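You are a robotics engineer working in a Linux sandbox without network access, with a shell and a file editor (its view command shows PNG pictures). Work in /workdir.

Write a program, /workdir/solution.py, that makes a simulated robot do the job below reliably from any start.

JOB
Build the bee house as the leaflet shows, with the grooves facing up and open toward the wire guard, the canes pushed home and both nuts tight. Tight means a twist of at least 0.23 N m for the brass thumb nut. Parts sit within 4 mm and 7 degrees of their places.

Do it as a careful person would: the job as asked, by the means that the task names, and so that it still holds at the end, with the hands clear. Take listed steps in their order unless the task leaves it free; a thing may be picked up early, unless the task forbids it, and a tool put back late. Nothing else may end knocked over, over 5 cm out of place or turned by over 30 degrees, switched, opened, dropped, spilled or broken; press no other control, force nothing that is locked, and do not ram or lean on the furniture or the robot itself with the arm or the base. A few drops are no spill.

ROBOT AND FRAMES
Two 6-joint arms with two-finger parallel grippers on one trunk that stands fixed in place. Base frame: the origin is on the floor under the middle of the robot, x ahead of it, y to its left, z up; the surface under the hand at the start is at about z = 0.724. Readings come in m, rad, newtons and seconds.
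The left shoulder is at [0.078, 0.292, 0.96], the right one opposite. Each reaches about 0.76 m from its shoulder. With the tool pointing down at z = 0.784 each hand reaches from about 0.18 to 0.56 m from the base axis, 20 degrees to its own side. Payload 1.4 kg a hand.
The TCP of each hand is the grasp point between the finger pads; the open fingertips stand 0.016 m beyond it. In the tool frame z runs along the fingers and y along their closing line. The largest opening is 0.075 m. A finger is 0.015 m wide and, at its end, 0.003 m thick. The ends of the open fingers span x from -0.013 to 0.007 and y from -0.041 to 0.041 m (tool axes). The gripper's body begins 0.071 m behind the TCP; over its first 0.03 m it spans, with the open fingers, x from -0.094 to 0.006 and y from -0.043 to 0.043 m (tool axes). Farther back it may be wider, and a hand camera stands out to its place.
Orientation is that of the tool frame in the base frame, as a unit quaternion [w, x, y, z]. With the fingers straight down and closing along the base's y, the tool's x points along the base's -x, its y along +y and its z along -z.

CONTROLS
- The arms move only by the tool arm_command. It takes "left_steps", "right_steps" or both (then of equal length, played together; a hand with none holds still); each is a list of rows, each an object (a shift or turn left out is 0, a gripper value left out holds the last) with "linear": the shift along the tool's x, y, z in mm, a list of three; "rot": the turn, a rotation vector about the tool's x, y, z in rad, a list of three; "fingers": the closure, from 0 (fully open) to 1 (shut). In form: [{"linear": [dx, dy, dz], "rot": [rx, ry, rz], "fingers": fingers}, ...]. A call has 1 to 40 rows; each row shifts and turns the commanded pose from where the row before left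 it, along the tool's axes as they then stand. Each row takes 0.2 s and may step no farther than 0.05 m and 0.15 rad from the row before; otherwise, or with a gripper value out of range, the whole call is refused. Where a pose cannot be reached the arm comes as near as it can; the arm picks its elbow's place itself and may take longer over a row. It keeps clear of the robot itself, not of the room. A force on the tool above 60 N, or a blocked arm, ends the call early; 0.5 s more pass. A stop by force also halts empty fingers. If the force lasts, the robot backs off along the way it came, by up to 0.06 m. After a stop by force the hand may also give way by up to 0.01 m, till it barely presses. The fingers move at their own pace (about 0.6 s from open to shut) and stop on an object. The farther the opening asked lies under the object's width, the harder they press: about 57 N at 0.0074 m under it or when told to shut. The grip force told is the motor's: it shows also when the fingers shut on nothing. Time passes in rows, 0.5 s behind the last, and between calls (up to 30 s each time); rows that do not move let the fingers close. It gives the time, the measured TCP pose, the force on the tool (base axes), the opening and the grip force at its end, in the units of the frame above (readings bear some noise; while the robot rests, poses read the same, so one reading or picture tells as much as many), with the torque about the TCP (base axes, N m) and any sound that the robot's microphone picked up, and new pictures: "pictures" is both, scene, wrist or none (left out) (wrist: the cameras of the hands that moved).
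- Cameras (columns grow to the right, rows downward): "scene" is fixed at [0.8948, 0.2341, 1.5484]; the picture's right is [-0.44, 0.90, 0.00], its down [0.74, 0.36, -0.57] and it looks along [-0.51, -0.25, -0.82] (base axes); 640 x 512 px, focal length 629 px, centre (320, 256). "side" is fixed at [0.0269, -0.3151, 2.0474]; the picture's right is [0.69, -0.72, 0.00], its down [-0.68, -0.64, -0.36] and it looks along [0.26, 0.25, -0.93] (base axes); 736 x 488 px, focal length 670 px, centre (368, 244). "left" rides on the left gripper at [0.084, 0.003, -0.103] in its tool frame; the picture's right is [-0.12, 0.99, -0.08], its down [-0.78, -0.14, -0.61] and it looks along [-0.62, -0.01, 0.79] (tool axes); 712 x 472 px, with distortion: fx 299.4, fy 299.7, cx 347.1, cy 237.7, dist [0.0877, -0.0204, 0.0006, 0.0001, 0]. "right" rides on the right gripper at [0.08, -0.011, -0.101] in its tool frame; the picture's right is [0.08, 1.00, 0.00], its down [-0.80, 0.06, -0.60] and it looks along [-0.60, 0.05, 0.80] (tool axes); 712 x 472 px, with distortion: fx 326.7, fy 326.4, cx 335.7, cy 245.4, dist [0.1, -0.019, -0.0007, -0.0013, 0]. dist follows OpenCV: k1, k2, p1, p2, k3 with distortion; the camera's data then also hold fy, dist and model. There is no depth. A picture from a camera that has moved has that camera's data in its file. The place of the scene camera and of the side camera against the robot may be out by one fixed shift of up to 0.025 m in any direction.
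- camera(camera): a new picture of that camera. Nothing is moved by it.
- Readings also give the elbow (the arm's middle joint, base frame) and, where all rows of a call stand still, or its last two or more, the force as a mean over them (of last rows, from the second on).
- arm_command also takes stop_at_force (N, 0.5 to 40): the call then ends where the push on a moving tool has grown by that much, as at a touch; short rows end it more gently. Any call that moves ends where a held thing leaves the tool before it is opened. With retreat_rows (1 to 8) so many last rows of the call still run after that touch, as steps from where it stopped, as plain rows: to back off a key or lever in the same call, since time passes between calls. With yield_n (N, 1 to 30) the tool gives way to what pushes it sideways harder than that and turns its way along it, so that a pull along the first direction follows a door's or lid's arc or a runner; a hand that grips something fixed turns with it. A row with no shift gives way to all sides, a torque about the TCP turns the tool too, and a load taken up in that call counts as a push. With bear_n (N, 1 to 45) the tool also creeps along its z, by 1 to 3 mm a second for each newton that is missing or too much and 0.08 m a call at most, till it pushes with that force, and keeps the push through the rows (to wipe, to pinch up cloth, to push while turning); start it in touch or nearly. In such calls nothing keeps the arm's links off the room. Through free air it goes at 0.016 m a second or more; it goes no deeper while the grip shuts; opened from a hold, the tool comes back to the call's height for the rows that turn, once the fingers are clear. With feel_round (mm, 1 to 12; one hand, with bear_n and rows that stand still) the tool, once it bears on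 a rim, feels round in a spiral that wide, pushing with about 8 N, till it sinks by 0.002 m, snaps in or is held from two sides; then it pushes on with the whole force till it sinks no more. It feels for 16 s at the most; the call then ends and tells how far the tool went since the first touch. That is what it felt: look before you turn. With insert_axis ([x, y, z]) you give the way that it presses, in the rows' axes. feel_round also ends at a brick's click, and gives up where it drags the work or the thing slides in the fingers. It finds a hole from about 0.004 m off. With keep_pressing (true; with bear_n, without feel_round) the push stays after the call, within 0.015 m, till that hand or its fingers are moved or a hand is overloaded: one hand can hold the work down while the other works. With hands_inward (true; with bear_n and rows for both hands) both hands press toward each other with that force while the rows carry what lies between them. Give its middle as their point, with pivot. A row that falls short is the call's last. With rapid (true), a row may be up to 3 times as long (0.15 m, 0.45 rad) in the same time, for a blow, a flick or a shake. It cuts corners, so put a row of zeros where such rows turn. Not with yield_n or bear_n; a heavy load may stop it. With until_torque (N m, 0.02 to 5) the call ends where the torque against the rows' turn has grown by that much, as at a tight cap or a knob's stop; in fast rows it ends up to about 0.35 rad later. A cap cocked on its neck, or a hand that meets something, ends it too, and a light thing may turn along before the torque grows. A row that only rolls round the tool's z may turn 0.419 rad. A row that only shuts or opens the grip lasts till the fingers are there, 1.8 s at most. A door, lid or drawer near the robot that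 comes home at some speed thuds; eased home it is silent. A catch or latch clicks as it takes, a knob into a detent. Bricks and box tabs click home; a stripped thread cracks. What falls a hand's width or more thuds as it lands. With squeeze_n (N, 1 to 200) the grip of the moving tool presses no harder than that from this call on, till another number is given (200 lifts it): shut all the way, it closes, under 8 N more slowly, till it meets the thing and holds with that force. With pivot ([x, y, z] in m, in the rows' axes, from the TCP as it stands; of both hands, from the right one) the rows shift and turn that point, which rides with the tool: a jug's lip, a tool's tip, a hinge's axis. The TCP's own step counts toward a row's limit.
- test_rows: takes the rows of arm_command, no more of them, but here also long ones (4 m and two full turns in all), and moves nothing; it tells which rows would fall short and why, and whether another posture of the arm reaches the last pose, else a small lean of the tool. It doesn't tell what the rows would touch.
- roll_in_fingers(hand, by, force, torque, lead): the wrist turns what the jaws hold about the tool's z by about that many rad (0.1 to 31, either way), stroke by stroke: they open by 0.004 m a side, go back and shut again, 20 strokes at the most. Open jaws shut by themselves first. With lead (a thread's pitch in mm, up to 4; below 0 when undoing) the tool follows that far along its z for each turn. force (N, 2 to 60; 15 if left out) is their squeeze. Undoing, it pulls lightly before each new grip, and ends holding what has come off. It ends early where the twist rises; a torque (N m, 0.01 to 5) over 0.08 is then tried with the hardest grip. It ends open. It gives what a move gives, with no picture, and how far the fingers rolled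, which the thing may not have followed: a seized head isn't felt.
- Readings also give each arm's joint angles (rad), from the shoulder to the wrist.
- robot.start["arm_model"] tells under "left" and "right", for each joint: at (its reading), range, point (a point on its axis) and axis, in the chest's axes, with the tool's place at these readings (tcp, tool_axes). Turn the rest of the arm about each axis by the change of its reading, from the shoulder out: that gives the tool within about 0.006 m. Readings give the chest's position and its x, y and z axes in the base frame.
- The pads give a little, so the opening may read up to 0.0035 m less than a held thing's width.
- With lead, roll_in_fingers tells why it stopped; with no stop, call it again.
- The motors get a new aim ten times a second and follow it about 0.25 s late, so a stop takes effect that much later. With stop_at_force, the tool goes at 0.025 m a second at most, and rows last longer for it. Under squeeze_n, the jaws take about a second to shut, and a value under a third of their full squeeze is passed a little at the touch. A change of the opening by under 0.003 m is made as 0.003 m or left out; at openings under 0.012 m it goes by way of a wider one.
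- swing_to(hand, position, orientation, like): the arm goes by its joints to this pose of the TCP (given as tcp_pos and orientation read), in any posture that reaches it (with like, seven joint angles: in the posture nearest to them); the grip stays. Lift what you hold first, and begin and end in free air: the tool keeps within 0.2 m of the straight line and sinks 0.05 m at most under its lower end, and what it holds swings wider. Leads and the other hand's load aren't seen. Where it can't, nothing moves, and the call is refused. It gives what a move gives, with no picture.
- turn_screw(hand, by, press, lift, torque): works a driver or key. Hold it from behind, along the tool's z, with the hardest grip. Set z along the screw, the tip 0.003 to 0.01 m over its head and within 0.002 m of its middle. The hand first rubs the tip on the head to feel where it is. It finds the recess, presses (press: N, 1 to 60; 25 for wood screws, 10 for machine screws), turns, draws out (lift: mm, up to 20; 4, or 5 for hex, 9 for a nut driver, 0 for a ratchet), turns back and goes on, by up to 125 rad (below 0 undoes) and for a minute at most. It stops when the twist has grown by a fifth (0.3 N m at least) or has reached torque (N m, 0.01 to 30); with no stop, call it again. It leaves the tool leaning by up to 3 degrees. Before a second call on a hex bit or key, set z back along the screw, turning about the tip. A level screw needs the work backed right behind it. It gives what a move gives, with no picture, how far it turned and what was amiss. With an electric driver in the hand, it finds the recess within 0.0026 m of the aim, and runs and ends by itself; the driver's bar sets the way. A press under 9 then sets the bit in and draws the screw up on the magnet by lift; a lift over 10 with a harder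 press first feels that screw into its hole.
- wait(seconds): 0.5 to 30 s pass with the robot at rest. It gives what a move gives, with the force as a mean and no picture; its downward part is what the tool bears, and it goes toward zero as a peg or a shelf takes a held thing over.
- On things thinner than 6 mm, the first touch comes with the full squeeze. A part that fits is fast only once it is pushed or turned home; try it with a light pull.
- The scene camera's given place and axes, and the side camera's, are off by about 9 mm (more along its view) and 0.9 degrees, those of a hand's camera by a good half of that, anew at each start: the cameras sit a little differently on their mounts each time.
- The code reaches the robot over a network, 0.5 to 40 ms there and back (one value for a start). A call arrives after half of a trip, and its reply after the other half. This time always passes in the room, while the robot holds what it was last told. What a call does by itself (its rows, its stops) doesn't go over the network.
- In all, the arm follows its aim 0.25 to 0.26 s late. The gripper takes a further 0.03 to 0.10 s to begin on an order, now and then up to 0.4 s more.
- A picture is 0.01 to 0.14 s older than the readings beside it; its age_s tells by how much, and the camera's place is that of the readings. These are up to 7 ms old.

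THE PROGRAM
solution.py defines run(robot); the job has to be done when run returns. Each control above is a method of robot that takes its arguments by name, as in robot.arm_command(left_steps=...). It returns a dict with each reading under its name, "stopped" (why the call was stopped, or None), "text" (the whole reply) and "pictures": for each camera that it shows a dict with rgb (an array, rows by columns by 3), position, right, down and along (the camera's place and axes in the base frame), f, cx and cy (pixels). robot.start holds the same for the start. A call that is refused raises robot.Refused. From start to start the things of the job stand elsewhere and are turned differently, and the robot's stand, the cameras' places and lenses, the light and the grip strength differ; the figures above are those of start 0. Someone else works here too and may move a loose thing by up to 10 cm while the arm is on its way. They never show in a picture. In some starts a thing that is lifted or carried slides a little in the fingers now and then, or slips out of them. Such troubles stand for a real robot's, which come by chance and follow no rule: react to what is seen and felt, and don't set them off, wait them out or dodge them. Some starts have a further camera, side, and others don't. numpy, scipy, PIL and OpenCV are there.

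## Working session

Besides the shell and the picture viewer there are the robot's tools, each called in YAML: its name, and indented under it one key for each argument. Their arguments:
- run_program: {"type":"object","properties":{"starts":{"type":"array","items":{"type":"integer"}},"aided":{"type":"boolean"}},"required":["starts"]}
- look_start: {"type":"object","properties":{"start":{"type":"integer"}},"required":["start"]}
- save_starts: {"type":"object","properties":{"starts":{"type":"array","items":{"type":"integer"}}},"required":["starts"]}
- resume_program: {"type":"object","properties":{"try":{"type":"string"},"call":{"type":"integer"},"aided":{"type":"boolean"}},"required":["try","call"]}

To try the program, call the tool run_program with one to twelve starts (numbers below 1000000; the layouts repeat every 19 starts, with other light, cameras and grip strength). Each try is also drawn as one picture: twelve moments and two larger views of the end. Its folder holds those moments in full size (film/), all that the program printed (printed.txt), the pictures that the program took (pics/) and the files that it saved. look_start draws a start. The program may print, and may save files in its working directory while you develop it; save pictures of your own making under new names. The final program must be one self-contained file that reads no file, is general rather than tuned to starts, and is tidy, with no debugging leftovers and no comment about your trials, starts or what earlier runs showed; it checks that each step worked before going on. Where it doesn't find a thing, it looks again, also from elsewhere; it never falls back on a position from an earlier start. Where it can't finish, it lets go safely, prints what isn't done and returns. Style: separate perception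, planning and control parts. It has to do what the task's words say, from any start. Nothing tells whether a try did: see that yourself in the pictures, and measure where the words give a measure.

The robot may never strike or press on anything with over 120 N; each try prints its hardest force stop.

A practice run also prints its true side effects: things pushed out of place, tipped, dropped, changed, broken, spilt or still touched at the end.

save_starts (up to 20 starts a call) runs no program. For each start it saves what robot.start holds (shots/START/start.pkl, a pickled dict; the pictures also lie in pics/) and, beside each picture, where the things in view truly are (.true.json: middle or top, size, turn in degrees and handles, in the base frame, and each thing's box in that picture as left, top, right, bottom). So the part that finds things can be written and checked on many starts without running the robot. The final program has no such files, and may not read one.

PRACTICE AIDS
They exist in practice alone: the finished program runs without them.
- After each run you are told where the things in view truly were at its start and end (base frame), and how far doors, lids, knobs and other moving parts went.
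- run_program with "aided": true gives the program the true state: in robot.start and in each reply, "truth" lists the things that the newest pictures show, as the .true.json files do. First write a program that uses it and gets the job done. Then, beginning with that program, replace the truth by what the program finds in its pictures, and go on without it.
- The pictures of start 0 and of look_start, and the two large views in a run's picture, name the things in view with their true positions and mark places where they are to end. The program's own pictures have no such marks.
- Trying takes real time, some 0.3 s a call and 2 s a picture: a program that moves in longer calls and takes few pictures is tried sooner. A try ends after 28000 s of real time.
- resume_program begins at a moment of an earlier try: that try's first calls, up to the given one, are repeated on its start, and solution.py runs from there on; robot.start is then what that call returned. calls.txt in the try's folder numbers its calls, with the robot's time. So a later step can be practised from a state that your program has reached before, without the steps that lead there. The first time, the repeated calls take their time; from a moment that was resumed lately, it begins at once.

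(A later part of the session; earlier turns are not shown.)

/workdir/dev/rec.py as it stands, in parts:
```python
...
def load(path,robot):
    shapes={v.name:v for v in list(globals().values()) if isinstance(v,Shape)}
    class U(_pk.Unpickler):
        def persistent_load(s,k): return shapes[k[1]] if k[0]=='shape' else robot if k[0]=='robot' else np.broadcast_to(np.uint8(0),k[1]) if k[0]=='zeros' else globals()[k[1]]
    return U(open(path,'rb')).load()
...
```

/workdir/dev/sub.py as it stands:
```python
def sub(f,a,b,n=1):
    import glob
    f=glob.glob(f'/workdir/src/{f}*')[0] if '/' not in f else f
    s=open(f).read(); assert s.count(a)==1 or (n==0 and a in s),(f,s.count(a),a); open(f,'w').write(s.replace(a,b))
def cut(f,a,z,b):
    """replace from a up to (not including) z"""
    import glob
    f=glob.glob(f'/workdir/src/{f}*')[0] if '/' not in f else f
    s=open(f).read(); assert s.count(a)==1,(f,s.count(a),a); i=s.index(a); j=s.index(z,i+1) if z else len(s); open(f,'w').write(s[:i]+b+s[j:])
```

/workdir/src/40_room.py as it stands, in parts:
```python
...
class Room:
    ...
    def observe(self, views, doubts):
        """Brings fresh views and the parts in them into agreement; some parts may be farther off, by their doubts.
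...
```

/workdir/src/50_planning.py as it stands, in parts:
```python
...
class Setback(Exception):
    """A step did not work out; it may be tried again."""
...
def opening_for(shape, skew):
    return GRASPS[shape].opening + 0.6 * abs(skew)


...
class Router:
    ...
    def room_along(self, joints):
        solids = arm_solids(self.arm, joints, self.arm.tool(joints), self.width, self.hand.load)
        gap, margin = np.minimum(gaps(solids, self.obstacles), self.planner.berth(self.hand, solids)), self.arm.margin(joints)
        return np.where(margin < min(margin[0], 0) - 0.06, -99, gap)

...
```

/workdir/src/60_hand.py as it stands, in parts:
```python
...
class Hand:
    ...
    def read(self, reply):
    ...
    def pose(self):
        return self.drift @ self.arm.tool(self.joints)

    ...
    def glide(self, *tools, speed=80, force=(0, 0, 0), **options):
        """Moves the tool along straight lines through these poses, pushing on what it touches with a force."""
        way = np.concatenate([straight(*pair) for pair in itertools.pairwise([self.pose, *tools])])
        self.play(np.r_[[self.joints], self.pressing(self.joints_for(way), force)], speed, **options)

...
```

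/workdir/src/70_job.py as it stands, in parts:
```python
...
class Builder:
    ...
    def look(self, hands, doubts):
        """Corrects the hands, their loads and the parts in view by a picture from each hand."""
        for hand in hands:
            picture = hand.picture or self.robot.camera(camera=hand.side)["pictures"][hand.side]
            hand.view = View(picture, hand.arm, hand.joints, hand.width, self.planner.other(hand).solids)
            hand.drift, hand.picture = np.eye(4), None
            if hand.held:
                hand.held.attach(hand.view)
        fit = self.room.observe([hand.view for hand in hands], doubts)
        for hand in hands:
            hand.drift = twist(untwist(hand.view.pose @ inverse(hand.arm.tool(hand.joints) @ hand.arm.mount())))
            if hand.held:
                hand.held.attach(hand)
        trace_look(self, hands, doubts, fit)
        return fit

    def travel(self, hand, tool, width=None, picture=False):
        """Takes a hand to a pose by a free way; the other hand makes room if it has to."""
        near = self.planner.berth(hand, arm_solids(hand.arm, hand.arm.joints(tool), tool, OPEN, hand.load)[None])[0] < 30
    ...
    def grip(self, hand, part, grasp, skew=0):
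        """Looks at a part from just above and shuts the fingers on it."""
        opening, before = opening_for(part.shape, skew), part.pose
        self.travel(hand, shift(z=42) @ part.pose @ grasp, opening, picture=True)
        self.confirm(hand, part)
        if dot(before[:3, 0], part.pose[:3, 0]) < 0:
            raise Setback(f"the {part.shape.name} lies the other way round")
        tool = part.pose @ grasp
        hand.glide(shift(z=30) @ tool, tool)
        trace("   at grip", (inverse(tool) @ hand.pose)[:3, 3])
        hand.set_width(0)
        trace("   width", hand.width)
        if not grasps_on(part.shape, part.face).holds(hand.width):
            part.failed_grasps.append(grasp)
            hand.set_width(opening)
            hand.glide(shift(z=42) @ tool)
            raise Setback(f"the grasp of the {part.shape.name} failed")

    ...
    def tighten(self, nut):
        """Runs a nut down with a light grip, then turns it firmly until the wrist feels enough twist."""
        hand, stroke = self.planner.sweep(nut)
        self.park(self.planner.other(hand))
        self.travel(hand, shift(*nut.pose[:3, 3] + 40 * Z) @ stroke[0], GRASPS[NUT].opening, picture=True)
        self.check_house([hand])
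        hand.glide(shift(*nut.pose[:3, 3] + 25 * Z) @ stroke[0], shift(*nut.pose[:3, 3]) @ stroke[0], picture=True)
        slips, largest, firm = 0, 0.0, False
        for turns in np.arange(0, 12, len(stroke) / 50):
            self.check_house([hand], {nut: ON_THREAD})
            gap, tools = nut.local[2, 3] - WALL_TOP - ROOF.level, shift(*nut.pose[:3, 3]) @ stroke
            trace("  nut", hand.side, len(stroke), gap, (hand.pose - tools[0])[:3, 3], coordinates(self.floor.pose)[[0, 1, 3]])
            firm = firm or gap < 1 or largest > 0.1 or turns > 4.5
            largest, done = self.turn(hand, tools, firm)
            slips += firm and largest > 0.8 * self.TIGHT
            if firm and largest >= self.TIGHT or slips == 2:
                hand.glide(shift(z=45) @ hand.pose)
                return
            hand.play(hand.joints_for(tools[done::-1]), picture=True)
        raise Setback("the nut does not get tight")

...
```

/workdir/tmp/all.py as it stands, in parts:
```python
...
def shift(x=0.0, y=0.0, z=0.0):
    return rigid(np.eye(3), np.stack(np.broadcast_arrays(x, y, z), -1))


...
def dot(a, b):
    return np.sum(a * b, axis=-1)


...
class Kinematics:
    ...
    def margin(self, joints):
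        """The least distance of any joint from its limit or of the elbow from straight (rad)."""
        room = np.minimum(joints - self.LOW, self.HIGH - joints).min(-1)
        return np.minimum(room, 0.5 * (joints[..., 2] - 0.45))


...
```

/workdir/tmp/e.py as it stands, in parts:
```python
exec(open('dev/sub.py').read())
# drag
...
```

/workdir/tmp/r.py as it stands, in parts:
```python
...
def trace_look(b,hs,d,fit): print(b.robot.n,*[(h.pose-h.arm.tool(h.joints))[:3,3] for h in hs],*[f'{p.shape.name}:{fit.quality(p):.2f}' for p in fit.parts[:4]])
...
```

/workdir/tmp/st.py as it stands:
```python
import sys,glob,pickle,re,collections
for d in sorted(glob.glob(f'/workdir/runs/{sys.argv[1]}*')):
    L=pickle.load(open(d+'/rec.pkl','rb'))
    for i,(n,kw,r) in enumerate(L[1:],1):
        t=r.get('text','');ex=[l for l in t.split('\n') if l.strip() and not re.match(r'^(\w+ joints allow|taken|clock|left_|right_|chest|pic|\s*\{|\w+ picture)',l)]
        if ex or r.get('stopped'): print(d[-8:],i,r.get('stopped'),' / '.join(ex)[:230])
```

```bash
cd /workdir && python3 - <<'E'
import glob,pickle,numpy as np
Q=[];ev=[]
for d in sorted(glob.glob('runs/0[4-9]*')):
    try: L=pickle.load(open(d+'/rec.pkl','rb'))
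    except Exception: continue
    for i,(n,kw,r) in enumerate(L):
        for s in ('left','right'):
            if s+'_steps' in kw and s+'_joint angles' in r:
                Q.append(r[s+'_joint angles'])
                if 'out of reach' in r.get('text',''): print(d[5:],i,np.round(Q[-1],2),[l for l in r['text'].split('\n') if 'out of reach' in l][0][58:190])
Q=np.array(Q);print(len(Q));print(np.sort(Q,0)[[0,3,10,30,-30,-10,-3,-1]])
E
```

```text
042_start1 82 [0.39 0.27 0.   1.54 1.53 2.33 1.84]  row 6 (row 6: joint 4 at its end (1 is at the shoulder); short by 0.005 m and 0.0 rad)
042_start1 83 [0.38 0.27 0.   1.54 1.52 2.33 1.83]  row 1 (row 1: joint 4 at its end (1 is at the shoulder); short by 0.025 m and 0.14 rad)
042_start1 88 [0.38 0.27 0.   1.54 1.53 2.33 1.83]  row 1 (row 1: joint 4 at its end (1 is at the shoulder); short by 0.045 m and 0.052 rad)
042_start1 91 [0.38 0.28 0.   1.54 1.53 2.37 1.77]  row 1 (row 1: joint 4 at its end (1 is at the shoulder); short by 0.011 m and 0.122 rad)
042_start1 93 [0.38 0.28 0.   1.54 1.54 2.37 1.79]  row 1 (row 1: joint 4 at its end (1 is at the shoulder); short by 0.02 m and 0.14 rad)
042_start1 95 [0.38 0.27 0.   1.55 1.53 2.37 1.79]  row 1 (row 1: joint 4 at its end (1 is at the shoulder); short by 0.023 m and 0.14 rad)
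042_start1 98 [0.39 0.26 0.   1.59 1.53 2.4  1.83]  row 2 (row 2: joint 4 at its end (1 is at the shoulder); short by 0.009 m and 0.105 rad)
042_start1 101 [0.4  0.26 0.   1.59 1.53 2.41 1.86]  row 1 (row 1: joint 4 at its end (1 is at the shoulder); short by 0.012 m and 0.122 rad)
042_start1 106 [0.4  0.44 0.   1.63 1.47 2.4  2.05]  row 2 (row 2: joint 6 at its end (1 is at the shoulder); short by 0.016 m and 0.14 rad)
042_start1 107 [0.4  0.44 0.   1.68 1.43 2.39 2.05]  row 1 (row 1: joint 6 at its end (1 is at the shoulder); short by 0.022 m and 0.0 rad)
042_start1 109 [0.39 0.44 0.   1.66 1.44 2.38 2.05]  row 1 (row 1: joint 6 at its end (1 is at the shoulder); short by 0.017 m and 0.122 rad)
042_start1 114 [0.39 0.44 0.   1.66 1.44 2.38 2.05]  row 1 (row 1: joint 6 at its end (1 is at the shoulder); short by 0.045 m and 0.07 rad)
042_start1 117 [0.4  0.48 0.   1.62 1.53 2.45 1.97]  row 1 (row 1: joint 4 at its end (1 is at the shoulder); short by 0.008 m and 0.105 rad)
042_start1 120 [0.4  0.48 0.   1.62 1.52 2.45 1.98]  row 1 (row 1: joint 4 at its end (1 is at the shoulder); short by 0.016 m and 0.14 rad)
042_start1 122 [0.4  0.48 0.   1.62 1.53 2.45 1.99]  row 1 (row 1: joint 4 at its end (1 is at the shoulder); short by 0.019 m and 0.14 rad)
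042_start1 125 [0.38 0.46 0.   1.65 1.52 2.49 1.84]  row 1 (row 1: joint 4 at its end (1 is at the shoulder); short by 0.003 m and 0.052 rad)
042_start1 128 [0.39 0.46 0.   1.66 1.53 2.49 1.87]  row 1 (row 1: joint 4 at its end (1 is at the shoulder); short by 0.009 m and 0.122 rad)
042_start1 131 [0.28 0.73 0.   2.05 1.03 2.49 2.05]  row 2 (row 2: joint 6 at its end (1 is at the shoulder); short by 0.01 m and 0.07 rad)
042_start1 138 [0.23 0.81 0.   2.09 0.97 2.53 2.05]  row 1 (row 1: joint 6 at its end (1 is at the shoulder); short by 0.011 m and 0.035 rad)
042_start1 141 [0.2  0.88 0.   2.04 1.02 2.5  1.99]  row 1 (row 1: joint 6 at its end (1 is at the shoulder); short by 0.008 m and 0.07 rad)
042_start1 144 [0.21 0.88 0.   2.05 1.02 2.51 2.  ]  row 1 (row 1: joint 6 at its end (1 is at the shoulder); short by 0.009 m and 0.07 rad)
042_start1 147 [0.2  0.88 0.   2.05 1.02 2.51 2.  ]  row 1 (row 1: joint 6 at its end (1 is at the shoulder); short by 0.027 m and 0.14 rad)
042_start1 150 [0.22 1.   0.   1.97 1.23 2.54 1.97]  row 2 (row 2: joint 6 at its end (1 is at the shoulder); short by 0.004 m and 0.052 rad)
042_start1 153 [0.22 1.01 0.   1.97 1.23 2.54 1.96]  row 1 (row 1: joint 6 at its end (1 is at the shoulder); short by 0.005 m and 0.122 rad)
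042_start1 155 [0.22 1.01 0.   1.97 1.23 2.54 1.97]  row 1 (row 1: joint 6 at its end (1 is at the shoulder); short by 0.032 m and 0.14 rad)
042_start1 158 [0.16 1.02 0.   1.98 1.24 2.54 1.96]  row 1 (row 1: joint 6 at its end (1 is at the shoulder); short by 0.009 m and 0.035 rad)
042_start1 163 [0.16 1.03 0.   1.98 1.25 2.54 1.97]  row 1 (row 1: joint 6 at its end (1 is at the shoulder); short by 0.041 m and 0.105 rad)
042_start1 166 [0.18 1.18 0.   1.84 1.53 2.86 1.82]  row 1 (row 1: joint 4 at its end (1 is at the shoulder); short by 0.006 m and 0.07 rad)
042_start1 173 [1.26 0.55 0.   1.48 0.6  1.71 0.33] row 18 (row 18: the arm would meet the other arm; short by 0.017 m and 0.035 rad)
044_start11 130 [-0.09 -0.12  0.    2.55  0.76  1.01 -0.44]  row 22 (row 22: the arm would meet the robot's body; short by 0.004 m and 0.122 rad)
044_start11 133 [-0.1   0.22  0.    2.14  1.26  1.18 -2.05]  row 11 (row 11: joint 6 at its end (1 is at the shoulder); short by 0.004 m and 0.087 rad)
044_start11 135 [-0.08  0.92  0.    1.63  1.52  1.29 -0.18]  row 4 (row 4: joint 4 at its end (1 is at the shoulder); short by 0.017 m and 0.122 rad)
044_start11 149 [-0.07  0.93  0.    1.63  1.52  1.27 -0.18]  row 1 (row 1: joint 4 at its end (1 is at the shoulder); short by 0.015 m and 0.105 rad)
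044_start11 150 [-0.07  0.93  0.    1.63  1.52  1.28 -0.18]  row 1 (row 1: joint 4 at its end (1 is at the shoulder); short by 0.032 m and 0.14 rad)
044_start11 152 [-0.04  0.48  0.    2.    1.53  0.98  1.49]  row 12 (row 12: joint 4 at its end (1 is at the shoulder); short by 0.013 m and 0.14 rad)
044_start11 153 [-0.05  0.46  0.    2.02  1.53  0.97  1.5 ]  row 1 (row 1: joint 4 at its end (1 is at the shoulder); short by 0.015 m and 0.122 rad)
044_start11 155 [-0.1   0.5   0.    2.01  1.53  0.92  1.52]  row 10 (row 10: joint 4 at its end (1 is at the shoulder); short by 0.004 m and 0.052 rad)
044_start11 156 [-0.1   0.5   0.    2.01  1.53  0.92  1.54]  row 1 (row 1: joint 4 at its end (1 is at the shoulder); short by 0.014 m and 0.122 rad)
044_start11 158 [-0.05 -0.02  0.    2.22  1.32  0.74  2.01]  row 16 (row 16: joint 6 at its end (1 is at the shoulder); short by 0.01 m and 0.122 rad)
044_start11 159 [-0.08 -0.04  0.    2.23  1.35  0.74  2.  ]  row 1 (row 1: joint 6 at its end (1 is at the shoulder); short by 0.009 m and 0.105 rad)
044_start11 184 [-0.17 -0.01  0.    2.03  1.53  1.06  1.27]  row 11 (row 11: joint 4 at its end (1 is at the shoulder); short by 0.007 m and 0.017 rad)
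044_start4 218 [1.   0.93 0.   1.07 1.   1.78 0.81] row 5 (row 5: the arm would meet the other arm; short by 0.008 m and 0.0 rad)
044_start5 45 [0.32 0.52 0.   1.26 1.33 1.29 1.46]  row 8 (row 8: the arm would meet the other arm; short by 0.032 m and 0.105 rad)
044_start5 46 [0.94 0.74 0.   1.62 0.72 1.74 1.34] row 2 (row 2: the arm would meet the other arm; short by 0.007 m and 0.0 rad)
044_start5 47 [0.97 0.95 0.   1.39 0.85 1.72 2.05] row 5 (row 5: joint 6 at its end (1 is at the shoulder); short by 0.005 m and 0.052 rad)
044_start5 48 [0.94 0.82 0.   1.54 0.75 1.74 1.54] row 15 (row 15: the arm would meet the other arm; short by 0.004 m and 0.035 rad)
044_start5 50 [0.94 0.95 0.   1.4  0.85 1.71 2.05] row 4 (row 4: joint 6 at its end (1 is at the shoulder); short by 0.004 m and 0.052 rad)
044_start5 51 [0.93 0.93 0.   1.44 0.8  1.72 1.82] row 6 (row 6: the arm would meet the other arm; short by 0.004 m and 0.052 rad)
044_start5 53 [0.92 0.96 0.   1.38 0.84 1.69 2.05] row 3 (row 3: joint 6 at its end (1 is at the shoulder); short by 0.007 m and 0.14 rad)
044_start5 57 [0.86 0.98 0.   1.35 0.86 1.69 1.8 ] row 5 (row 5: the arm would meet the other arm; short by 0.006 m and 0.14 rad)
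044_start5 58 [0.1  1.09 0.   0.47 1.53 1.21 1.83]  row 5 (row 5: joint 4 at its end (1 is at the shoulder); short by 0.046 m and 0.14 rad)
044_start5 59 [0.86 1.05 0.   1.23 1.03 1.63 2.  ] row 2 (row 2: joint 6 at its end (1 is at the shoulder); short by 0.005 m and 0.017 rad)
044_start5 60 [0.86 1.06 0.   1.22 1.02 1.63 2.  ] row 1 (row 1: joint 6 at its end (1 is at the shoulder); short by 0.008 m and 0.14 rad)
044_start5 61 [0.85 1.06 0.   1.22 1.02 1.62 2.  ] row 1 (row 1: joint 6 at its end (1 is at the shoulder); short by 0.012 m and 0.105 rad)
044_start5 63 [0.84 1.07 0.   1.21 1.01 1.61 2.  ] row 1 (row 1: joint 6 at its end (1 is at the shoulder); short by 0.009 m and 0.122 rad)
044_start5 66 [0.03 0.79 0.   1.19 1.16 1.14 2.04]  row 3 (row 3: joint 6 at its end (1 is at the shoulder); short by 0.019 m and 0.14 rad)
044_start5 67 [0.04 0.81 0.   1.11 1.17 1.13 2.04]  row 1 (row 1: joint 6 at its end (1 is at the shoulder); short by 0.019 m and 0.0 rad)
044_start5 76 [ 0.95  0.52  0.    2.12 -0.07  1.82  0.41] row 1 (row 1: the arm can't take that pose from this posture; short by 0.0 m and 0.052 rad)
044_start5 91 [0.04 0.81 0.   1.14 1.16 1.13 2.04]  row 1 (row 1: joint 6 at its end (1 is at the shoulder); short by 0.014 m and 0.122 rad)
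044_start5 92 [0.17 1.14 0.   0.38 1.54 1.2  1.55]  row 9 (row 9: joint 4 at its end (1 is at the shoulder); short by 0.016 m and 0.0 rad)
044_start5 96 [-0.02  0.73  0.    1.5   0.94  1.07  2.04]  row 6 (row 6: joint 6 at its end (1 is at the shoulder); short by 0.02 m and 0.14 rad)
044_start5 99 [0.04 0.6  0.   1.75 0.7  1.11 2.04]  row 5 (row 5: joint 6 at its end (1 is at the shoulder); short by 0.005 m and 0.07 rad)
044_start5 101 [0.04 0.62 0.   1.75 0.69 1.11 2.04]  row 1 (row 1: joint 6 at its end (1 is at the shoulder); short by 0.029 m and 0.052 rad)
044_start5 102 [0.04 0.64 0.   1.71 0.7  1.11 2.04]  row 1 (row 1: joint 6 at its end (1 is at the shoulder); short by 0.02 m and 0.017 rad)
045_start13 1 [-0.12 -0.24  0.    1.85  1.53  1.58 -0.12] row 7 (row 7: joint 4 at its end (1 is at the shoulder); short by 0.019 m and 0.0 rad)
046_start13 488 [0.57 1.18 0.   0.42 1.47 1.6  1.28] row 4 (row 4: joint 4 at its end (1 is at the shoulder); short by 0.011 m and 0.0 rad)
047_start1 103 [-0.12  0.26  0.    1.31  1.53  1.98 -1.31]  row 2 (row 2: joint 4 at its end (1 is at the shoulder); short by 0.008 m and 0.052 rad)
047_start18 53 [-0.67  0.04  0.    2.54  0.59  1.57  0.94] row 19 (row 19: the arm would meet the robot's body; short by 0.006 m and 0.0 rad)
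050_start65 55 [-0.69  0.04  0.    1.62  1.53  1.55  0.76] row 9 (row 9: joint 4 at its end (1 is at the shoulder); short by 0.015 m and 0.052 rad)
050_start65 104 [-0.22 -0.17  0.    1.82  1.53  1.52  1.11] row 12 (row 12: joint 4 at its end (1 is at the shoulder); short by 0.005 m and 0.052 rad)
051_start87 391 [-0.3  -0.18  0.    2.69  0.6   1.57  1.34] row 40 (row 40: the arm would meet the robot's body; short by 0.008 m and 0.0 rad)
051_start91 88 [0.   0.32 0.   1.86 1.53 1.44 1.29]  row 23 (row 23: joint 4 at its end (1 is at the shoulder); short by 0.021 m and 0.105 rad)
052_start92 137 [ 1.03 -0.04  0.    1.77  1.53  1.8  -1.06] row 8 (row 8: joint 4 at its end (1 is at the shoulder); short by 0.014 m and 0.017 rad)
056_start109 117 [ 0.99  0.53  0.    2.04  0.61  1.44 -2.03]  row 14 (row 14: joint 6 at its end (1 is at the shoulder); short by 0.005 m and 0.14 rad)
056_start109 541 [ 0.68  1.03  0.    0.6   1.53  1.54 -0.66] row 1 (row 1: joint 4 at its end (1 is at the shoulder); short by 0.01 m and 0.017 rad)
056_start96 514 [0.72 1.09 0.   0.5  1.48 1.57 0.15] row 6 (row 6: joint 4 at its end (1 is at the shoulder); short by 0.004 m and 0.0 rad)
12449
[[-1.286 -0.658  0.     0.209 -0.944  0.281 -2.051]
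 [-1.213 -0.607  0.     0.229 -0.906  0.328 -2.044]
 [-1.096 -0.536  0.     0.29  -0.749  0.435 -2.04 ]
 [-0.766 -0.447  0.     0.34  -0.431  0.672 -2.033]
 [ 1.182  1.285  0.     2.721  1.527  2.41   2.026]
 [ 1.246  1.375  0.     2.789  1.531  2.541  2.044]
 [ 1.307  1.433  0.     2.843  1.532  2.857  2.051]
 [ 1.424  1.466  0.     2.855  1.541  2.923  2.054]]
```

```bash
cd /workdir && cat > tmp/ed.py <<'E'
exec(open('dev/sub.py').read())
sub('50','min(margin[0], 0) - 0.06','min(margin[0], 0) - 0.015')
sub('70','''                hand.glide(shift(z=45) @ hand.pose)
                return''','''                hand.glide(shift(z=26) @ hand.pose)
                return''')
sub('70','''        fit = self.room.observe([hand.view for hand in hands], doubts)
''','''        headings = {part: part.pose[:3, 0] for part in [*doubts, *(hand.held for hand in hands if hand.held)]}
        fit = self.room.observe([hand.view for hand in hands], doubts)
''')
sub('70','''        trace_look(self, hands, doubts, fit)
''','''        trace_look(self, hands, doubts, fit)
        for part, heading in headings.items():
            if dot(heading, part.pose[:3, 0]) < 0:
                raise Setback(f"the {part.shape.name} is the other way round")
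''')
sub('70','''        opening, before = opening_for(part.shape, skew), part.pose
''','''        opening = opening_for(part.shape, skew)
''')
sub('70','''        if dot(before[:3, 0], part.pose[:3, 0]) < 0:
            raise Setback(f"the {part.shape.name} lies the other way round")
''','')
E
python3 tmp/ed.py; ./mk full; (./dry $(seq 0 18) > tmp/dryall.txt 2>&1 &) ; sleep 1
```

```text
2435 solution.py
```

run_program:
  starts: [112,113,114,117,125,129]

```text
start 112: the program ran to its end; ended at 1413 s after 506 calls; force stops 0; side effects: none; picture: runs/057_start112/film.png
truly, at the start (base frame, m): bee house floor middle [0.477, -0.052, 0.787], turned -106.0 degrees; pale nest tray middle [0.244, -0.427, 0.732], turned -8.0 degrees; pale nest tray middle [0.333, 0.303, 0.732], turned 69.0 degrees; pale nest tray middle [0.321, 0.19, 0.732], turned 80.0 degrees; dark nest tray middle [0.256, -0.186, 0.732], turned 90.0 degrees; dark nest tray middle [0.282, 0.032, 0.732], turned -68.0 degrees; dark nest tray middle [0.311, -0.08, 0.732], turned -80.0 degrees; cane block middle [0.307, 0.115, 0.736], turned 85.0 degrees; cane block middle [0.236, -0.302, 0.736], turned -156.0 degrees; bamboo cane middle [0.53, 0.362, 0.735], turned -98.0 degrees; bamboo cane middle [0.526, 0.332, 0.735], turned -98.0 degrees; bamboo cane middle [0.521, 0.299, 0.735], turned -98.0 degrees; bamboo cane middle [0.502, 0.27, 0.735], turned -99.0 degrees; short wall middle [0.451, -0.181, 0.775], turned -8.0 degrees; long wall middle [0.447, -0.209, 0.775], turned -8.0 degrees; short wall middle [0.444, -0.237, 0.775], turned -8.0 degrees
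truly, at the end (base frame, m): bee house floor middle [0.386, -0.024, 0.787], turned -90.0 degrees; pale nest tray middle [0.389, 0.01, 0.79], turned -91.0 degrees; pale nest tray middle [0.39, 0.01, 0.758], turned -90.0 degrees; pale nest tray middle [0.389, 0.01, 0.774], turned -90.0 degrees; dark nest tray middle [0.389, -0.059, 0.79], turned -89.0 degrees; dark nest tray middle [0.39, -0.059, 0.774], turned -90.0 degrees; dark nest tray middle [0.389, -0.058, 0.758], turned -90.0 degrees; cane block middle [0.389, -0.058, 0.81], turned -89.0 degrees; cane block middle [0.389, 0.011, 0.81], turned -90.0 degrees; bamboo cane middle [0.383, -0.071, 0.809], turned -89.0 degrees; bamboo cane middle [0.383, -0.046, 0.809], turned -89.0 degrees; bamboo cane middle [0.383, -0.002, 0.809], turned -91.0 degrees; bamboo cane middle [0.383, 0.023, 0.809], turned -90.0 degrees; short wall middle [0.389, 0.045, 0.781], turned 0.0 degrees; long wall middle [0.447, -0.024, 0.78], turned 90.0 degrees; short wall middle [0.389, -0.093, 0.78], turned 0.0 degrees
The bee house is built and both nuts are tight.
real 2587 in calls 2342 calls 507

start 113: the program ran to its end; ended at 191 s after 63 calls; force stops 0; side effects: none; picture: runs/057_start113/film.png
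truly, at the start (base frame, m): bee house floor middle [0.534, -0.028, 0.78], turned -78.0 degrees; pale nest tray middle [0.316, -0.095, 0.725], turned -98.0 degrees; pale nest tray middle [0.364, -0.227, 0.725], turned 1.0 degrees; pale nest tray middle [0.343, 0.372, 0.725], turned -12.0 degrees; dark nest tray middle [0.307, 0.247, 0.725], turned -88.0 degrees; dark nest tray middle [0.327, -0.335, 0.725], turned -70.0 degrees; dark nest tray middle [0.292, 0.071, 0.725], turned -86.0 degrees; cane block middle [0.362, 0.0, 0.729], turned -94.0 degrees; cane block middle [0.342, -0.45, 0.729], turned -19.0 degrees; bamboo cane middle [0.485, 0.4, 0.729], turned -86.0 degrees; bamboo cane middle [0.487, 0.369, 0.729], turned -86.0 degrees; bamboo cane middle [0.489, 0.336, 0.729], turned -86.0 degrees; bamboo cane middle [0.501, 0.285, 0.729], turned -86.0 degrees; short wall middle [0.516, -0.149, 0.768], turned 4.0 degrees; long wall middle [0.518, -0.177, 0.768], turned 4.0 degrees; short wall middle [0.52, -0.205, 0.768], turned 4.0 degrees
truly, at the end (base frame, m): bee house floor middle [0.534, -0.028, 0.78], turned -78.0 degrees; pale nest tray middle [0.316, -0.095, 0.725], turned -98.0 degrees; pale nest tray middle [0.529, 0.007, 0.751], turned -78.0 degrees; pale nest tray middle [0.529, 0.007, 0.767], turned -78.0 degrees; dark nest tray middle [0.307, 0.247, 0.725], turned -88.0 degrees; dark nest tray middle [0.544, -0.06, 0.751], turned -78.0 degrees; dark nest tray middle [0.292, 0.071, 0.725], turned -86.0 degrees; cane block middle [0.362, 0.0, 0.729], turned -94.0 degrees; cane block middle [0.342, -0.45, 0.729], turned -19.0 degrees; bamboo cane middle [0.485, 0.4, 0.729], turned -86.0 degrees; bamboo cane middle [0.487, 0.369, 0.729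], turned -86.0 degrees; bamboo cane middle [0.489, 0.336, 0.729], turned -86.0 degrees; bamboo cane middle [0.501, 0.285, 0.729], turned -86.0 degrees; short wall middle [0.516, -0.149, 0.768], turned 4.0 degrees; long wall middle [0.518, -0.177, 0.768], turned 4.0 degrees; short wall middle [0.52, -0.205, 0.768], turned 4.0 degrees
Stopped because the right hand was held up. Not done: fitting a dark tray, fitting a pale tray, fitting a cane block, fitting a cane, fitting a short wall, fitting a long wall, fitting a wire guard, fitting a roof, fitting a nut, tightening the nuts.
real 313 in calls 197 calls 64

start 114: the program ran to its end; ended at 1590 s after 656 calls; force stops 0; side effects: none; picture: runs/057_start114/film.png
truly, at the start (base frame, m): bee house floor middle [0.5, -0.059, 0.787], turned -98.0 degrees; pale nest tray middle [0.316, 0.156, 0.732], turned 76.0 degrees; pale nest tray middle [0.326, -0.199, 0.732], turned -89.0 degrees; pale nest tray middle [0.289, -0.282, 0.732], turned 76.0 degrees; dark nest tray middle [0.363, 0.223, 0.732], turned 82.0 degrees; dark nest tray middle [0.292, -0.373, 0.732], turned -112.0 degrees; dark nest tray middle [0.315, -0.006, 0.732], turned 48.0 degrees; cane block middle [0.321, -0.112, 0.736], turned 90.0 degrees; cane block middle [0.325, 0.085, 0.736], turned -110.0 degrees; bamboo cane middle [0.534, 0.351, 0.736], turned -93.0 degrees; bamboo cane middle [0.532, 0.321, 0.736], turned -93.0 degrees; bamboo cane middle [0.53, 0.287, 0.736], turned -93.0 degrees; bamboo cane middle [0.528, 0.255, 0.736], turned -93.0 degrees; short wall middle [0.496, -0.197, 0.775], turned -3.0 degrees; long wall middle [0.491, -0.281, 0.775], turned -3.0 degrees; short wall middle [0.493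, -0.253, 0.775], turned -3.0 degrees
truly, at the end (base frame, m): bee house floor middle [0.476, -0.035, 0.787], turned -42.0 degrees; pale nest tray middle [0.453, -0.009, 0.774], turned -42.0 degrees; pale nest tray middle [0.453, -0.009, 0.758], turned -42.0 degrees; pale nest tray middle [0.453, -0.009, 0.79], turned -43.0 degrees; dark nest tray middle [0.504, -0.055, 0.774], turned -42.0 degrees; dark nest tray middle [0.503, -0.055, 0.79], turned -41.0 degrees; dark nest tray middle [0.503, -0.055, 0.758], turned -43.0 degrees; cane block middle [0.452, -0.009, 0.81], turned -43.0 degrees; cane block middle [0.503, -0.055, 0.81], turned -41.0 degrees; bamboo cane middle [0.49, -0.052, 0.81], turned -41.0 degrees; bamboo cane middle [0.457, -0.023, 0.809], turned -43.0 degrees; bamboo cane middle [0.439, -0.006, 0.809], turned -43.0 degrees; bamboo cane middle [0.508, -0.068, 0.81], turned -41.0 degrees; short wall middle [0.427, 0.014, 0.781], turned 48.0 degrees; long wall middle [0.517, 0.011, 0.781], turned 138.0 degrees; short wall middle [0.478, -0.032, 0.781], turned 48.0 degrees
Stopped because no hand has room to turn the nut. Not done: tightening the nuts.
real 3699 in calls 3450 calls 657

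start 117: the program ran to its end; ended at 1479 s after 545 calls; force stops 0; side effects: none; picture: runs/057_start117/film.png
truly, at the start (base frame, m): bee house floor middle [0.468, -0.051, 0.788], turned -102.0 degrees; pale nest tray middle [0.29, 0.017, 0.733], turned -105.0 degrees; pale nest tray middle [0.263, -0.381, 0.733], turned 35.0 degrees; pale nest tray middle [0.272, 0.133, 0.733], turned -127.0 degrees; dark nest tray middle [0.322, 0.234, 0.733], turned 146.0 degrees; dark nest tray middle [0.273, -0.195, 0.733], turned 106.0 degrees; dark nest tray middle [0.247, -0.282, 0.733], turned -106.0 degrees; cane block middle [0.282, 0.388, 0.737], turned -102.0 degrees; cane block middle [0.241, -0.082, 0.737], turned 21.0 degrees; bamboo cane middle [0.475, 0.379, 0.737], turned -91.0 degrees; bamboo cane middle [0.474, 0.349, 0.737], turned -91.0 degrees; bamboo cane middle [0.473, 0.315, 0.737], turned -91.0 degrees; bamboo cane middle [0.461, 0.268, 0.737], turned -92.0 degrees; short wall middle [0.457, -0.17, 0.776], turned -1.0 degrees; long wall middle [0.455, -0.254, 0.776], turned -1.0 degrees; short wall middle [0.455, -0.226, 0.776], turned -1.0 degrees
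truly, at the end (base frame, m): bee house floor middle [0.39, -0.022, 0.788], turned -97.0 degrees; pale nest tray middle [0.398, 0.012, 0.775], turned -98.0 degrees; pale nest tray middle [0.398, 0.011, 0.791], turned -98.0 degrees; pale nest tray middle [0.398, 0.011, 0.759], turned -97.0 degrees; dark nest tray middle [0.389, -0.057, 0.759], turned -97.0 degrees; dark nest tray middle [0.39, -0.057, 0.791], turned -96.0 degrees; dark nest tray middle [0.389, -0.057, 0.775], turned -96.0 degrees; cane block middle [0.399, 0.011, 0.811], turned -96.0 degrees; cane block middle [0.389, -0.057, 0.811], turned -96.0 degrees; bamboo cane middle [0.391, -0.001, 0.811], turned -96.0 degrees; bamboo cane middle [0.381, -0.068, 0.811], turned -95.0 degrees; short wall middle [0.402, 0.046, 0.782], turned -7.0 degrees; long wall middle [0.451, -0.03, 0.782], turned 83.0 degrees; short wall middle [0.385, -0.091, 0.782], turned -7.0 degrees; wire guard middle [0.331, -0.015, 0.782], turned 83.0 degrees; short wall middle [0.394, -0.023, 0.782], turned -7.0 degrees
The bee house is built and both nuts are tight.
real 2981 in calls 2724 calls 546

start 125: the program ran to its end; ended at 1472 s after 501 calls; force stops 0; side effects: none; picture: runs/057_start125/film.png
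truly, at the start (base frame, m): bee house floor middle [0.438, -0.113, 0.782], turned -92.0 degrees; pale nest tray middle [0.35, 0.197, 0.727], turned 114.0 degrees; pale nest tray middle [0.247, -0.257, 0.727], turned -109.0 degrees; pale nest tray middle [0.243, -0.392, 0.727], turned -65.0 degrees; dark nest tray middle [0.262, 0.112, 0.727], turned -90.0 degrees; dark nest tray middle [0.482, -0.415, 0.727], turned 93.0 degrees; dark nest tray middle [0.289, -0.151, 0.727], turned -131.0 degrees; cane block middle [0.257, -0.038, 0.731], turned -116.0 degrees; cane block middle [0.315, 0.042, 0.731], turned 109.0 degrees; bamboo cane middle [0.48, 0.291, 0.73], turned -92.0 degrees; bamboo cane middle [0.479, 0.261, 0.73], turned -92.0 degrees; bamboo cane middle [0.478, 0.227, 0.73], turned -92.0 degrees; bamboo cane middle [0.477, 0.196, 0.73], turned -92.0 degrees; short wall middle [0.456, -0.257, 0.77], turned -2.0 degrees; long wall middle [0.455, -0.285, 0.77], turned -2.0 degrees; short wall middle [0.454, -0.313, 0.77], turned -2.0 degrees
truly, at the end (base frame, m): bee house floor middle [0.38, -0.108, 0.782], turned -98.0 degrees; pale nest tray middle [0.388, -0.074, 0.753], turned -98.0 degrees; pale nest tray middle [0.388, -0.074, 0.785], turned -99.0 degrees; pale nest tray middle [0.389, -0.074, 0.769], turned -98.0 degrees; dark nest tray middle [0.379, -0.142, 0.769], turned -98.0 degrees; dark nest tray middle [0.379, -0.142, 0.785], turned -97.0 degrees; dark nest tray middle [0.379, -0.143, 0.753], turned -97.0 degrees; cane block middle [0.379, -0.143, 0.805], turned -97.0 degrees; cane block middle [0.389, -0.074, 0.805], turned -98.0 degrees; bamboo cane middle [0.369, -0.154, 0.804], turned -97.0 degrees; bamboo cane middle [0.372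, -0.129, 0.804], turned -97.0 degrees; bamboo cane middle [0.384, -0.061, 0.804], turned -98.0 degrees; bamboo cane middle [0.381, -0.085, 0.804], turned -99.0 degrees; short wall middle [0.384, -0.108, 0.775], turned -8.0 degrees; long wall middle [0.441, -0.116, 0.776], turned 82.0 degrees; short wall middle [0.393, -0.04, 0.775], turned -8.0 degrees
The bee house is built and both nuts are tight.
real 2831 in calls 2468 calls 502

start 129: the program ran to its end; ended at 1452 s after 524 calls; force stops 0; side effects: none; picture: runs/057_start129/film.png
truly, at the start (base frame, m): bee house floor middle [0.473, -0.116, 0.787], turned -90.0 degrees; pale nest tray middle [0.265, -0.339, 0.732], turned -49.0 degrees; pale nest tray middle [0.22, -0.144, 0.732], turned 132.0 degrees; pale nest tray middle [0.305, 0.065, 0.732], turned -79.0 degrees; dark nest tray middle [0.273, 0.322, 0.732], turned -72.0 degrees; dark nest tray middle [0.202, -0.492, 0.732], turned -127.0 degrees; dark nest tray middle [0.32, -0.208, 0.732], turned 8.0 degrees; cane block middle [0.299, 0.191, 0.736], turned -163.0 degrees; cane block middle [0.259, -0.007, 0.736], turned -89.0 degrees; bamboo cane middle [0.5, 0.293, 0.736], turned -96.0 degrees; bamboo cane middle [0.497, 0.263, 0.736], turned -96.0 degrees; bamboo cane middle [0.482, 0.232, 0.736], turned -96.0 degrees; bamboo cane middle [0.49, 0.197, 0.736], turned -96.0 degrees; short wall middle [0.438, -0.253, 0.775], turned -6.0 degrees; long wall middle [0.435, -0.281, 0.775], turned -6.0 degrees; short wall middle [0.432, -0.309, 0.775], turned -6.0 degrees
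truly, at the end (base frame, m): bee house floor middle [0.373, -0.107, 0.787], turned -95.0 degrees; pale nest tray middle [0.379, -0.074, 0.79], turned -95.0 degrees; pale nest tray middle [0.379, -0.073, 0.758], turned -95.0 degrees; pale nest tray middle [0.379, -0.074, 0.774], turned -95.0 degrees; dark nest tray middle [0.373, -0.142, 0.774], turned -95.0 degrees; dark nest tray middle [0.374, -0.142, 0.79], turned -95.0 degrees; dark nest tray middle [0.373, -0.142, 0.758], turned -95.0 degrees; cane block middle [0.38, -0.073, 0.81], turned -95.0 degrees; cane block middle [0.374, -0.142, 0.81], turned -95.0 degrees; bamboo cane middle [0.369, -0.129, 0.81], turned -95.0 degrees; bamboo cane middle [0.367, -0.154, 0.81], turned -94.0 degrees; bamboo cane middle [0.375, -0.061, 0.81], turned -95.0 degrees; bamboo cane middle [0.372, -0.085, 0.81], turned -95.0 degrees; short wall middle [0.377, -0.108, 0.781], turned -5.0 degrees; long wall middle [0.435, -0.113, 0.781], turned 85.0 degrees; short wall middle [0.382, -0.039, 0.781], turned -5.0 degrees
The bee house is built and both nuts are tight.
real 3112 in calls 2820 calls 525
```

```bash
cd /workdir; ./sm 057; python3 tmp/st.py 057 | cut -c1-220; cut -c1-16 tmp/dryall.txt | tr '\n' ';'; grep -v OK tmp/dryall.txt
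```

```text
057_start112 | 18:DTr f2 f1 | 34:PTl(9) | 43:PTr f2 f1 | 60:DTr f1 f1 | 72:PTl(9) | 81:PTr f1 f1 | 94:DTr(9) | 102:DTr f1 f1 | 114:PTr(10) | 122:PTr f1 f1 | 134:CBr f1 f1 | 148:CBr(16) | 156:CBr f1 f1 | 168:drag | 177:Cl f1 P | 191:Cl f1 P | 204:Cl 
   !!209 the grasp of the cane failed | 209:Cl f1 P | 223:Cl 
   !!228 the cane has been moved | 228:Cl f1 P | 243:drag | 252:SWr f1 | 264:SWr f1 | 275:SWr f1 | 286:WGr f1 P | 301:LWr(6) f1 | 312:Rl f2 | 332:Nl f1 | 346:Nl(6) f1 416:N9=0.03 427:N1=0.40 485:N9=-0.03 492:N1=0.38 502:N1=0.59
057_start113 | 8:PTr f1 f1 | 20:DTr 
   !!24 the right hand was held up | 26:DTr f1 f1 | 38:PTl f1 f1 | 51:DTr 
   !!53 the right hand was held up | 53:DTr(6) 
   !!55 the right hand was held up | 55:DTr(6) 
   !!56 the right hand was held up | 56:DTr(6) 
   !!57 the right hand was held up | 57:DTr(5) 
   !!59 the right hand was held up | 59:DTr(6) 
   !!60 the right hand was held up | 60:DTr(7) 
   !!61 the right hand was held up | 61:DTr(6) 
   !!62 the right hand was held up
057_start114 | 8:DTr f1 f1 | 20:PTr f2 f1 | 36:PTr(9) f2 f1 | 53:DTl(8) | 62:DTr 
   !!67 the dark tray has been moved | 67:DTr f1 f1 | 79:PTr(10) | 87:PTr f1 f1 | 99:DTl(inf) shove | 103:DTr f1 f1 | 115:CBr f1 f1 | 127:CBr(8) | 135:CBr f2 f1 | 152:drag | 160:Cl f1 P | 174:Cl f1 P | 187:Cl f1 P | 201:Cl f1 P | 216:drag | 227:drag | 237:SWr f1 | 249:SWr f1 | 260:SWr f2 | 275:WGr f1 P | 289:LWr(6) f1 | 300:Rl(8) | 308:Rl f1 | 323:Nl f1 | 337:Nl f3 409:N8=0.01 424:N1=0.09 434:N1=0.45 
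   !!460 the left hand was held up 
   !!523 the floor has been moved 604:N31=-0.05 610:N1=0.04 616:N1=0.02 622:N1=-0.03 628:N1=0.01 634:N1=0.02 640:N1=-0.01 646:N1=0.17 652:N1=0.36 
   !!655 no hand has room to turn the nut 
   !!655 no hand has room to turn the nut 
   !!655 no hand has room to turn the nut 
   !!655 no hand has room to turn the nut 
   !!655 no hand has room to turn the nut 
   !!655 no hand has room to turn the nut 
   !!655 no hand has room to turn the nut 
   !!655 no hand has room to turn the nut
057_start117 | 8:DTl(9) f1 f1 | 21:PTr(9) | 30:PTl f1 f1 | 43:PTr(9) | 52:PTl f2 f1 | 69:DTr(9) | 78:DTr f1 f1 | 90:DTr(11) | 98:DTr f1 f1 | 110:PTl(inf) pick | 118:PTl f2 f1 | 135:CBr f1 f1 | 148:CBl(8) | 157:CBl f2 f1 | 173:drag | 181:Cl f1 P | 196:Cl f3 P | 224:Cl f1 P | 238:Cl f1 P | 253:drag | 261:SWr f1 | 272:SWr f1 | 283:SWr f1 | 294:WGr f1 | 305:LWr(6) f1 | 316:Rl f3 | 339:Nl f2 | 358:Nl(8) | 367:Nr 
   !!369 the right hand was held up | 369:Nr f2 438:N8=0.03 453:N1=0.19 460:N1=0.42 518:N9=0.05 529:N1=0.38 541:N1=0.45
057_start125 | 21:DTr f1 f1 | 33:PTl(8) | 42:PTr 
   !!47 the pale tray has been moved | 47:PTr f1 f1 | 59:DTr f1 f1 | 71:PTr(9) | 79:PTr f1 f1 | 91:PTr(11) | 99:PTr f1 f1 | 111:DTl(inf) shove | 115:DTr(19) | 125:DTr f1 f1 | 138:CBr f2 f1 | 154:CBl(7) f1 f1 | 167:drag | 177:Cl f1 P | 192:Cl f1 P | 207:Cl f1 P | 222:Cl f1 P | 237:drag | 246:SWr f1 | 257:SWr f1 | 268:SWr f1 | 279:WGr f1 | 291:LWr(5) f1 | 302:Rl(9) f1 | 317:Nl f1 | 331:Nl(8) | 339:Nr f1 409:N9=0.06 420:N1=0.38 477:N9=0.03 488:N1=0.39 497:N1=0.46
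057_start129 | 8:DTr 
   !!12 the dark tray has been moved | 12:DTr f1 f1 | 25:PTl f1 f1 | 38:PTr f1 f1 | 51:DTl(9) | 59:DTr f1 f1 | 72:PTr(20) pick f1 f1 | 84:DTl(inf) pick f2 f1 | 101:CBl f1 f1 | 114:CBr(8) | 123:CBr 
   !!124 the cane block is the other way round | 124:CBr | 132:CBr f1 f1 | 144:drag | 152:Cl f1 P | 167:Cl f1 P | 182:Cl f1 P | 197:Cl f1 P | 212:drag | 220:SWr f1 | 231:SWr f1 | 242:SWr f1 | 253:WGr f1 | 264:LWr(6) f1 P | 278:Rr f1 | 292:Nl(7) | 300:Nr f1 | 315:Nl(8) | 324:Nr f2 389:N7=-0.01 404:N1=0.01 419:N1=0.19 427:N1=0.37 474:N7=0.06 489:N1=0.02 504:N1=0.01 511:N1=0.37 520:N1=0.41
start113 24 stopped in row 5 (right hand): the held thing left the tool; the commanded pose is now the measured one stopped in row 5 (right hand): the held thing left the tool; the commanded pose is now the measured one
start113 53 None right hand out of reach, approached as far as the arm can: row 19 (row 19: the arm would meet the robot's body; short by 0.012 m and 0.0 rad)
start113 55 None right hand out of reach, approached as far as the arm can: row 2 (row 2: the arm would meet the robot's body; short by 0.004 m and 0.0 rad)
start113 56 None right hand out of reach, approached as far as the arm can: row 6 (row 6: the arm would meet the robot's body; short by 0.018 m and 0.0 rad)
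start113 57 None right hand out of reach, approached as far as the arm can: row 5 (row 5: the arm would meet the robot's body; short by 0.019 m and 0.0 rad)
start113 59 None right hand out of reach, approached as far as the arm can: row 1 (row 1: the arm would meet the robot's body; short by 0.006 m and 0.0 rad)
start113 60 None right hand out of reach, approached as far as the arm can: row 1 (row 1: the arm would meet the robot's body; short by 0.013 m and 0.0 rad)
start113 61 None right hand out of reach, approached as far as the arm can: row 5 (row 5: the arm would meet the robot's body; short by 0.016 m and 0.0 rad)
start113 62 None right hand out of reach, approached as far as the arm can: row 5 (row 5: the arm would meet the robot's body; short by 0.003 m and 0.0 rad)
start113 63 None right hand out of reach, approached as far as the arm can: row 1 (row 1: the arm would meet the robot's body; short by 0.007 m and 0.0 rad)
start114 460 None left hand out of reach, approached as far as the arm can: row 1 (row 1: the arm can't take that pose from this posture; short by 0.015 m and 0.105 rad)
start117 369 None right hand out of reach, approached as far as the arm can: row 19 (row 19: the arm would meet the robot's body; short by 0.007 m and 0.0 rad)
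0 OK 331 58s DTr;1 OK 350 58s PTl;2 OK 338 53s PTl;3 OK 358 68s DTl;4 OK 334 166s PT;5 OK 340 164s PT;6 OK 323 85s PTl;7 OK 348 151s DT;8 OK 365 126s PT;9 OK 352 167s DT;10 OK 351 129s D;11 OK 369 174s D;12 OK 319 62s DT;13 OK 308 75s PT;14 OK 334 89s PT;15 OK 327 128s D;16 OK 343 121s P;17 OK 337 70s DT;18 OK 306 50s PT;
```

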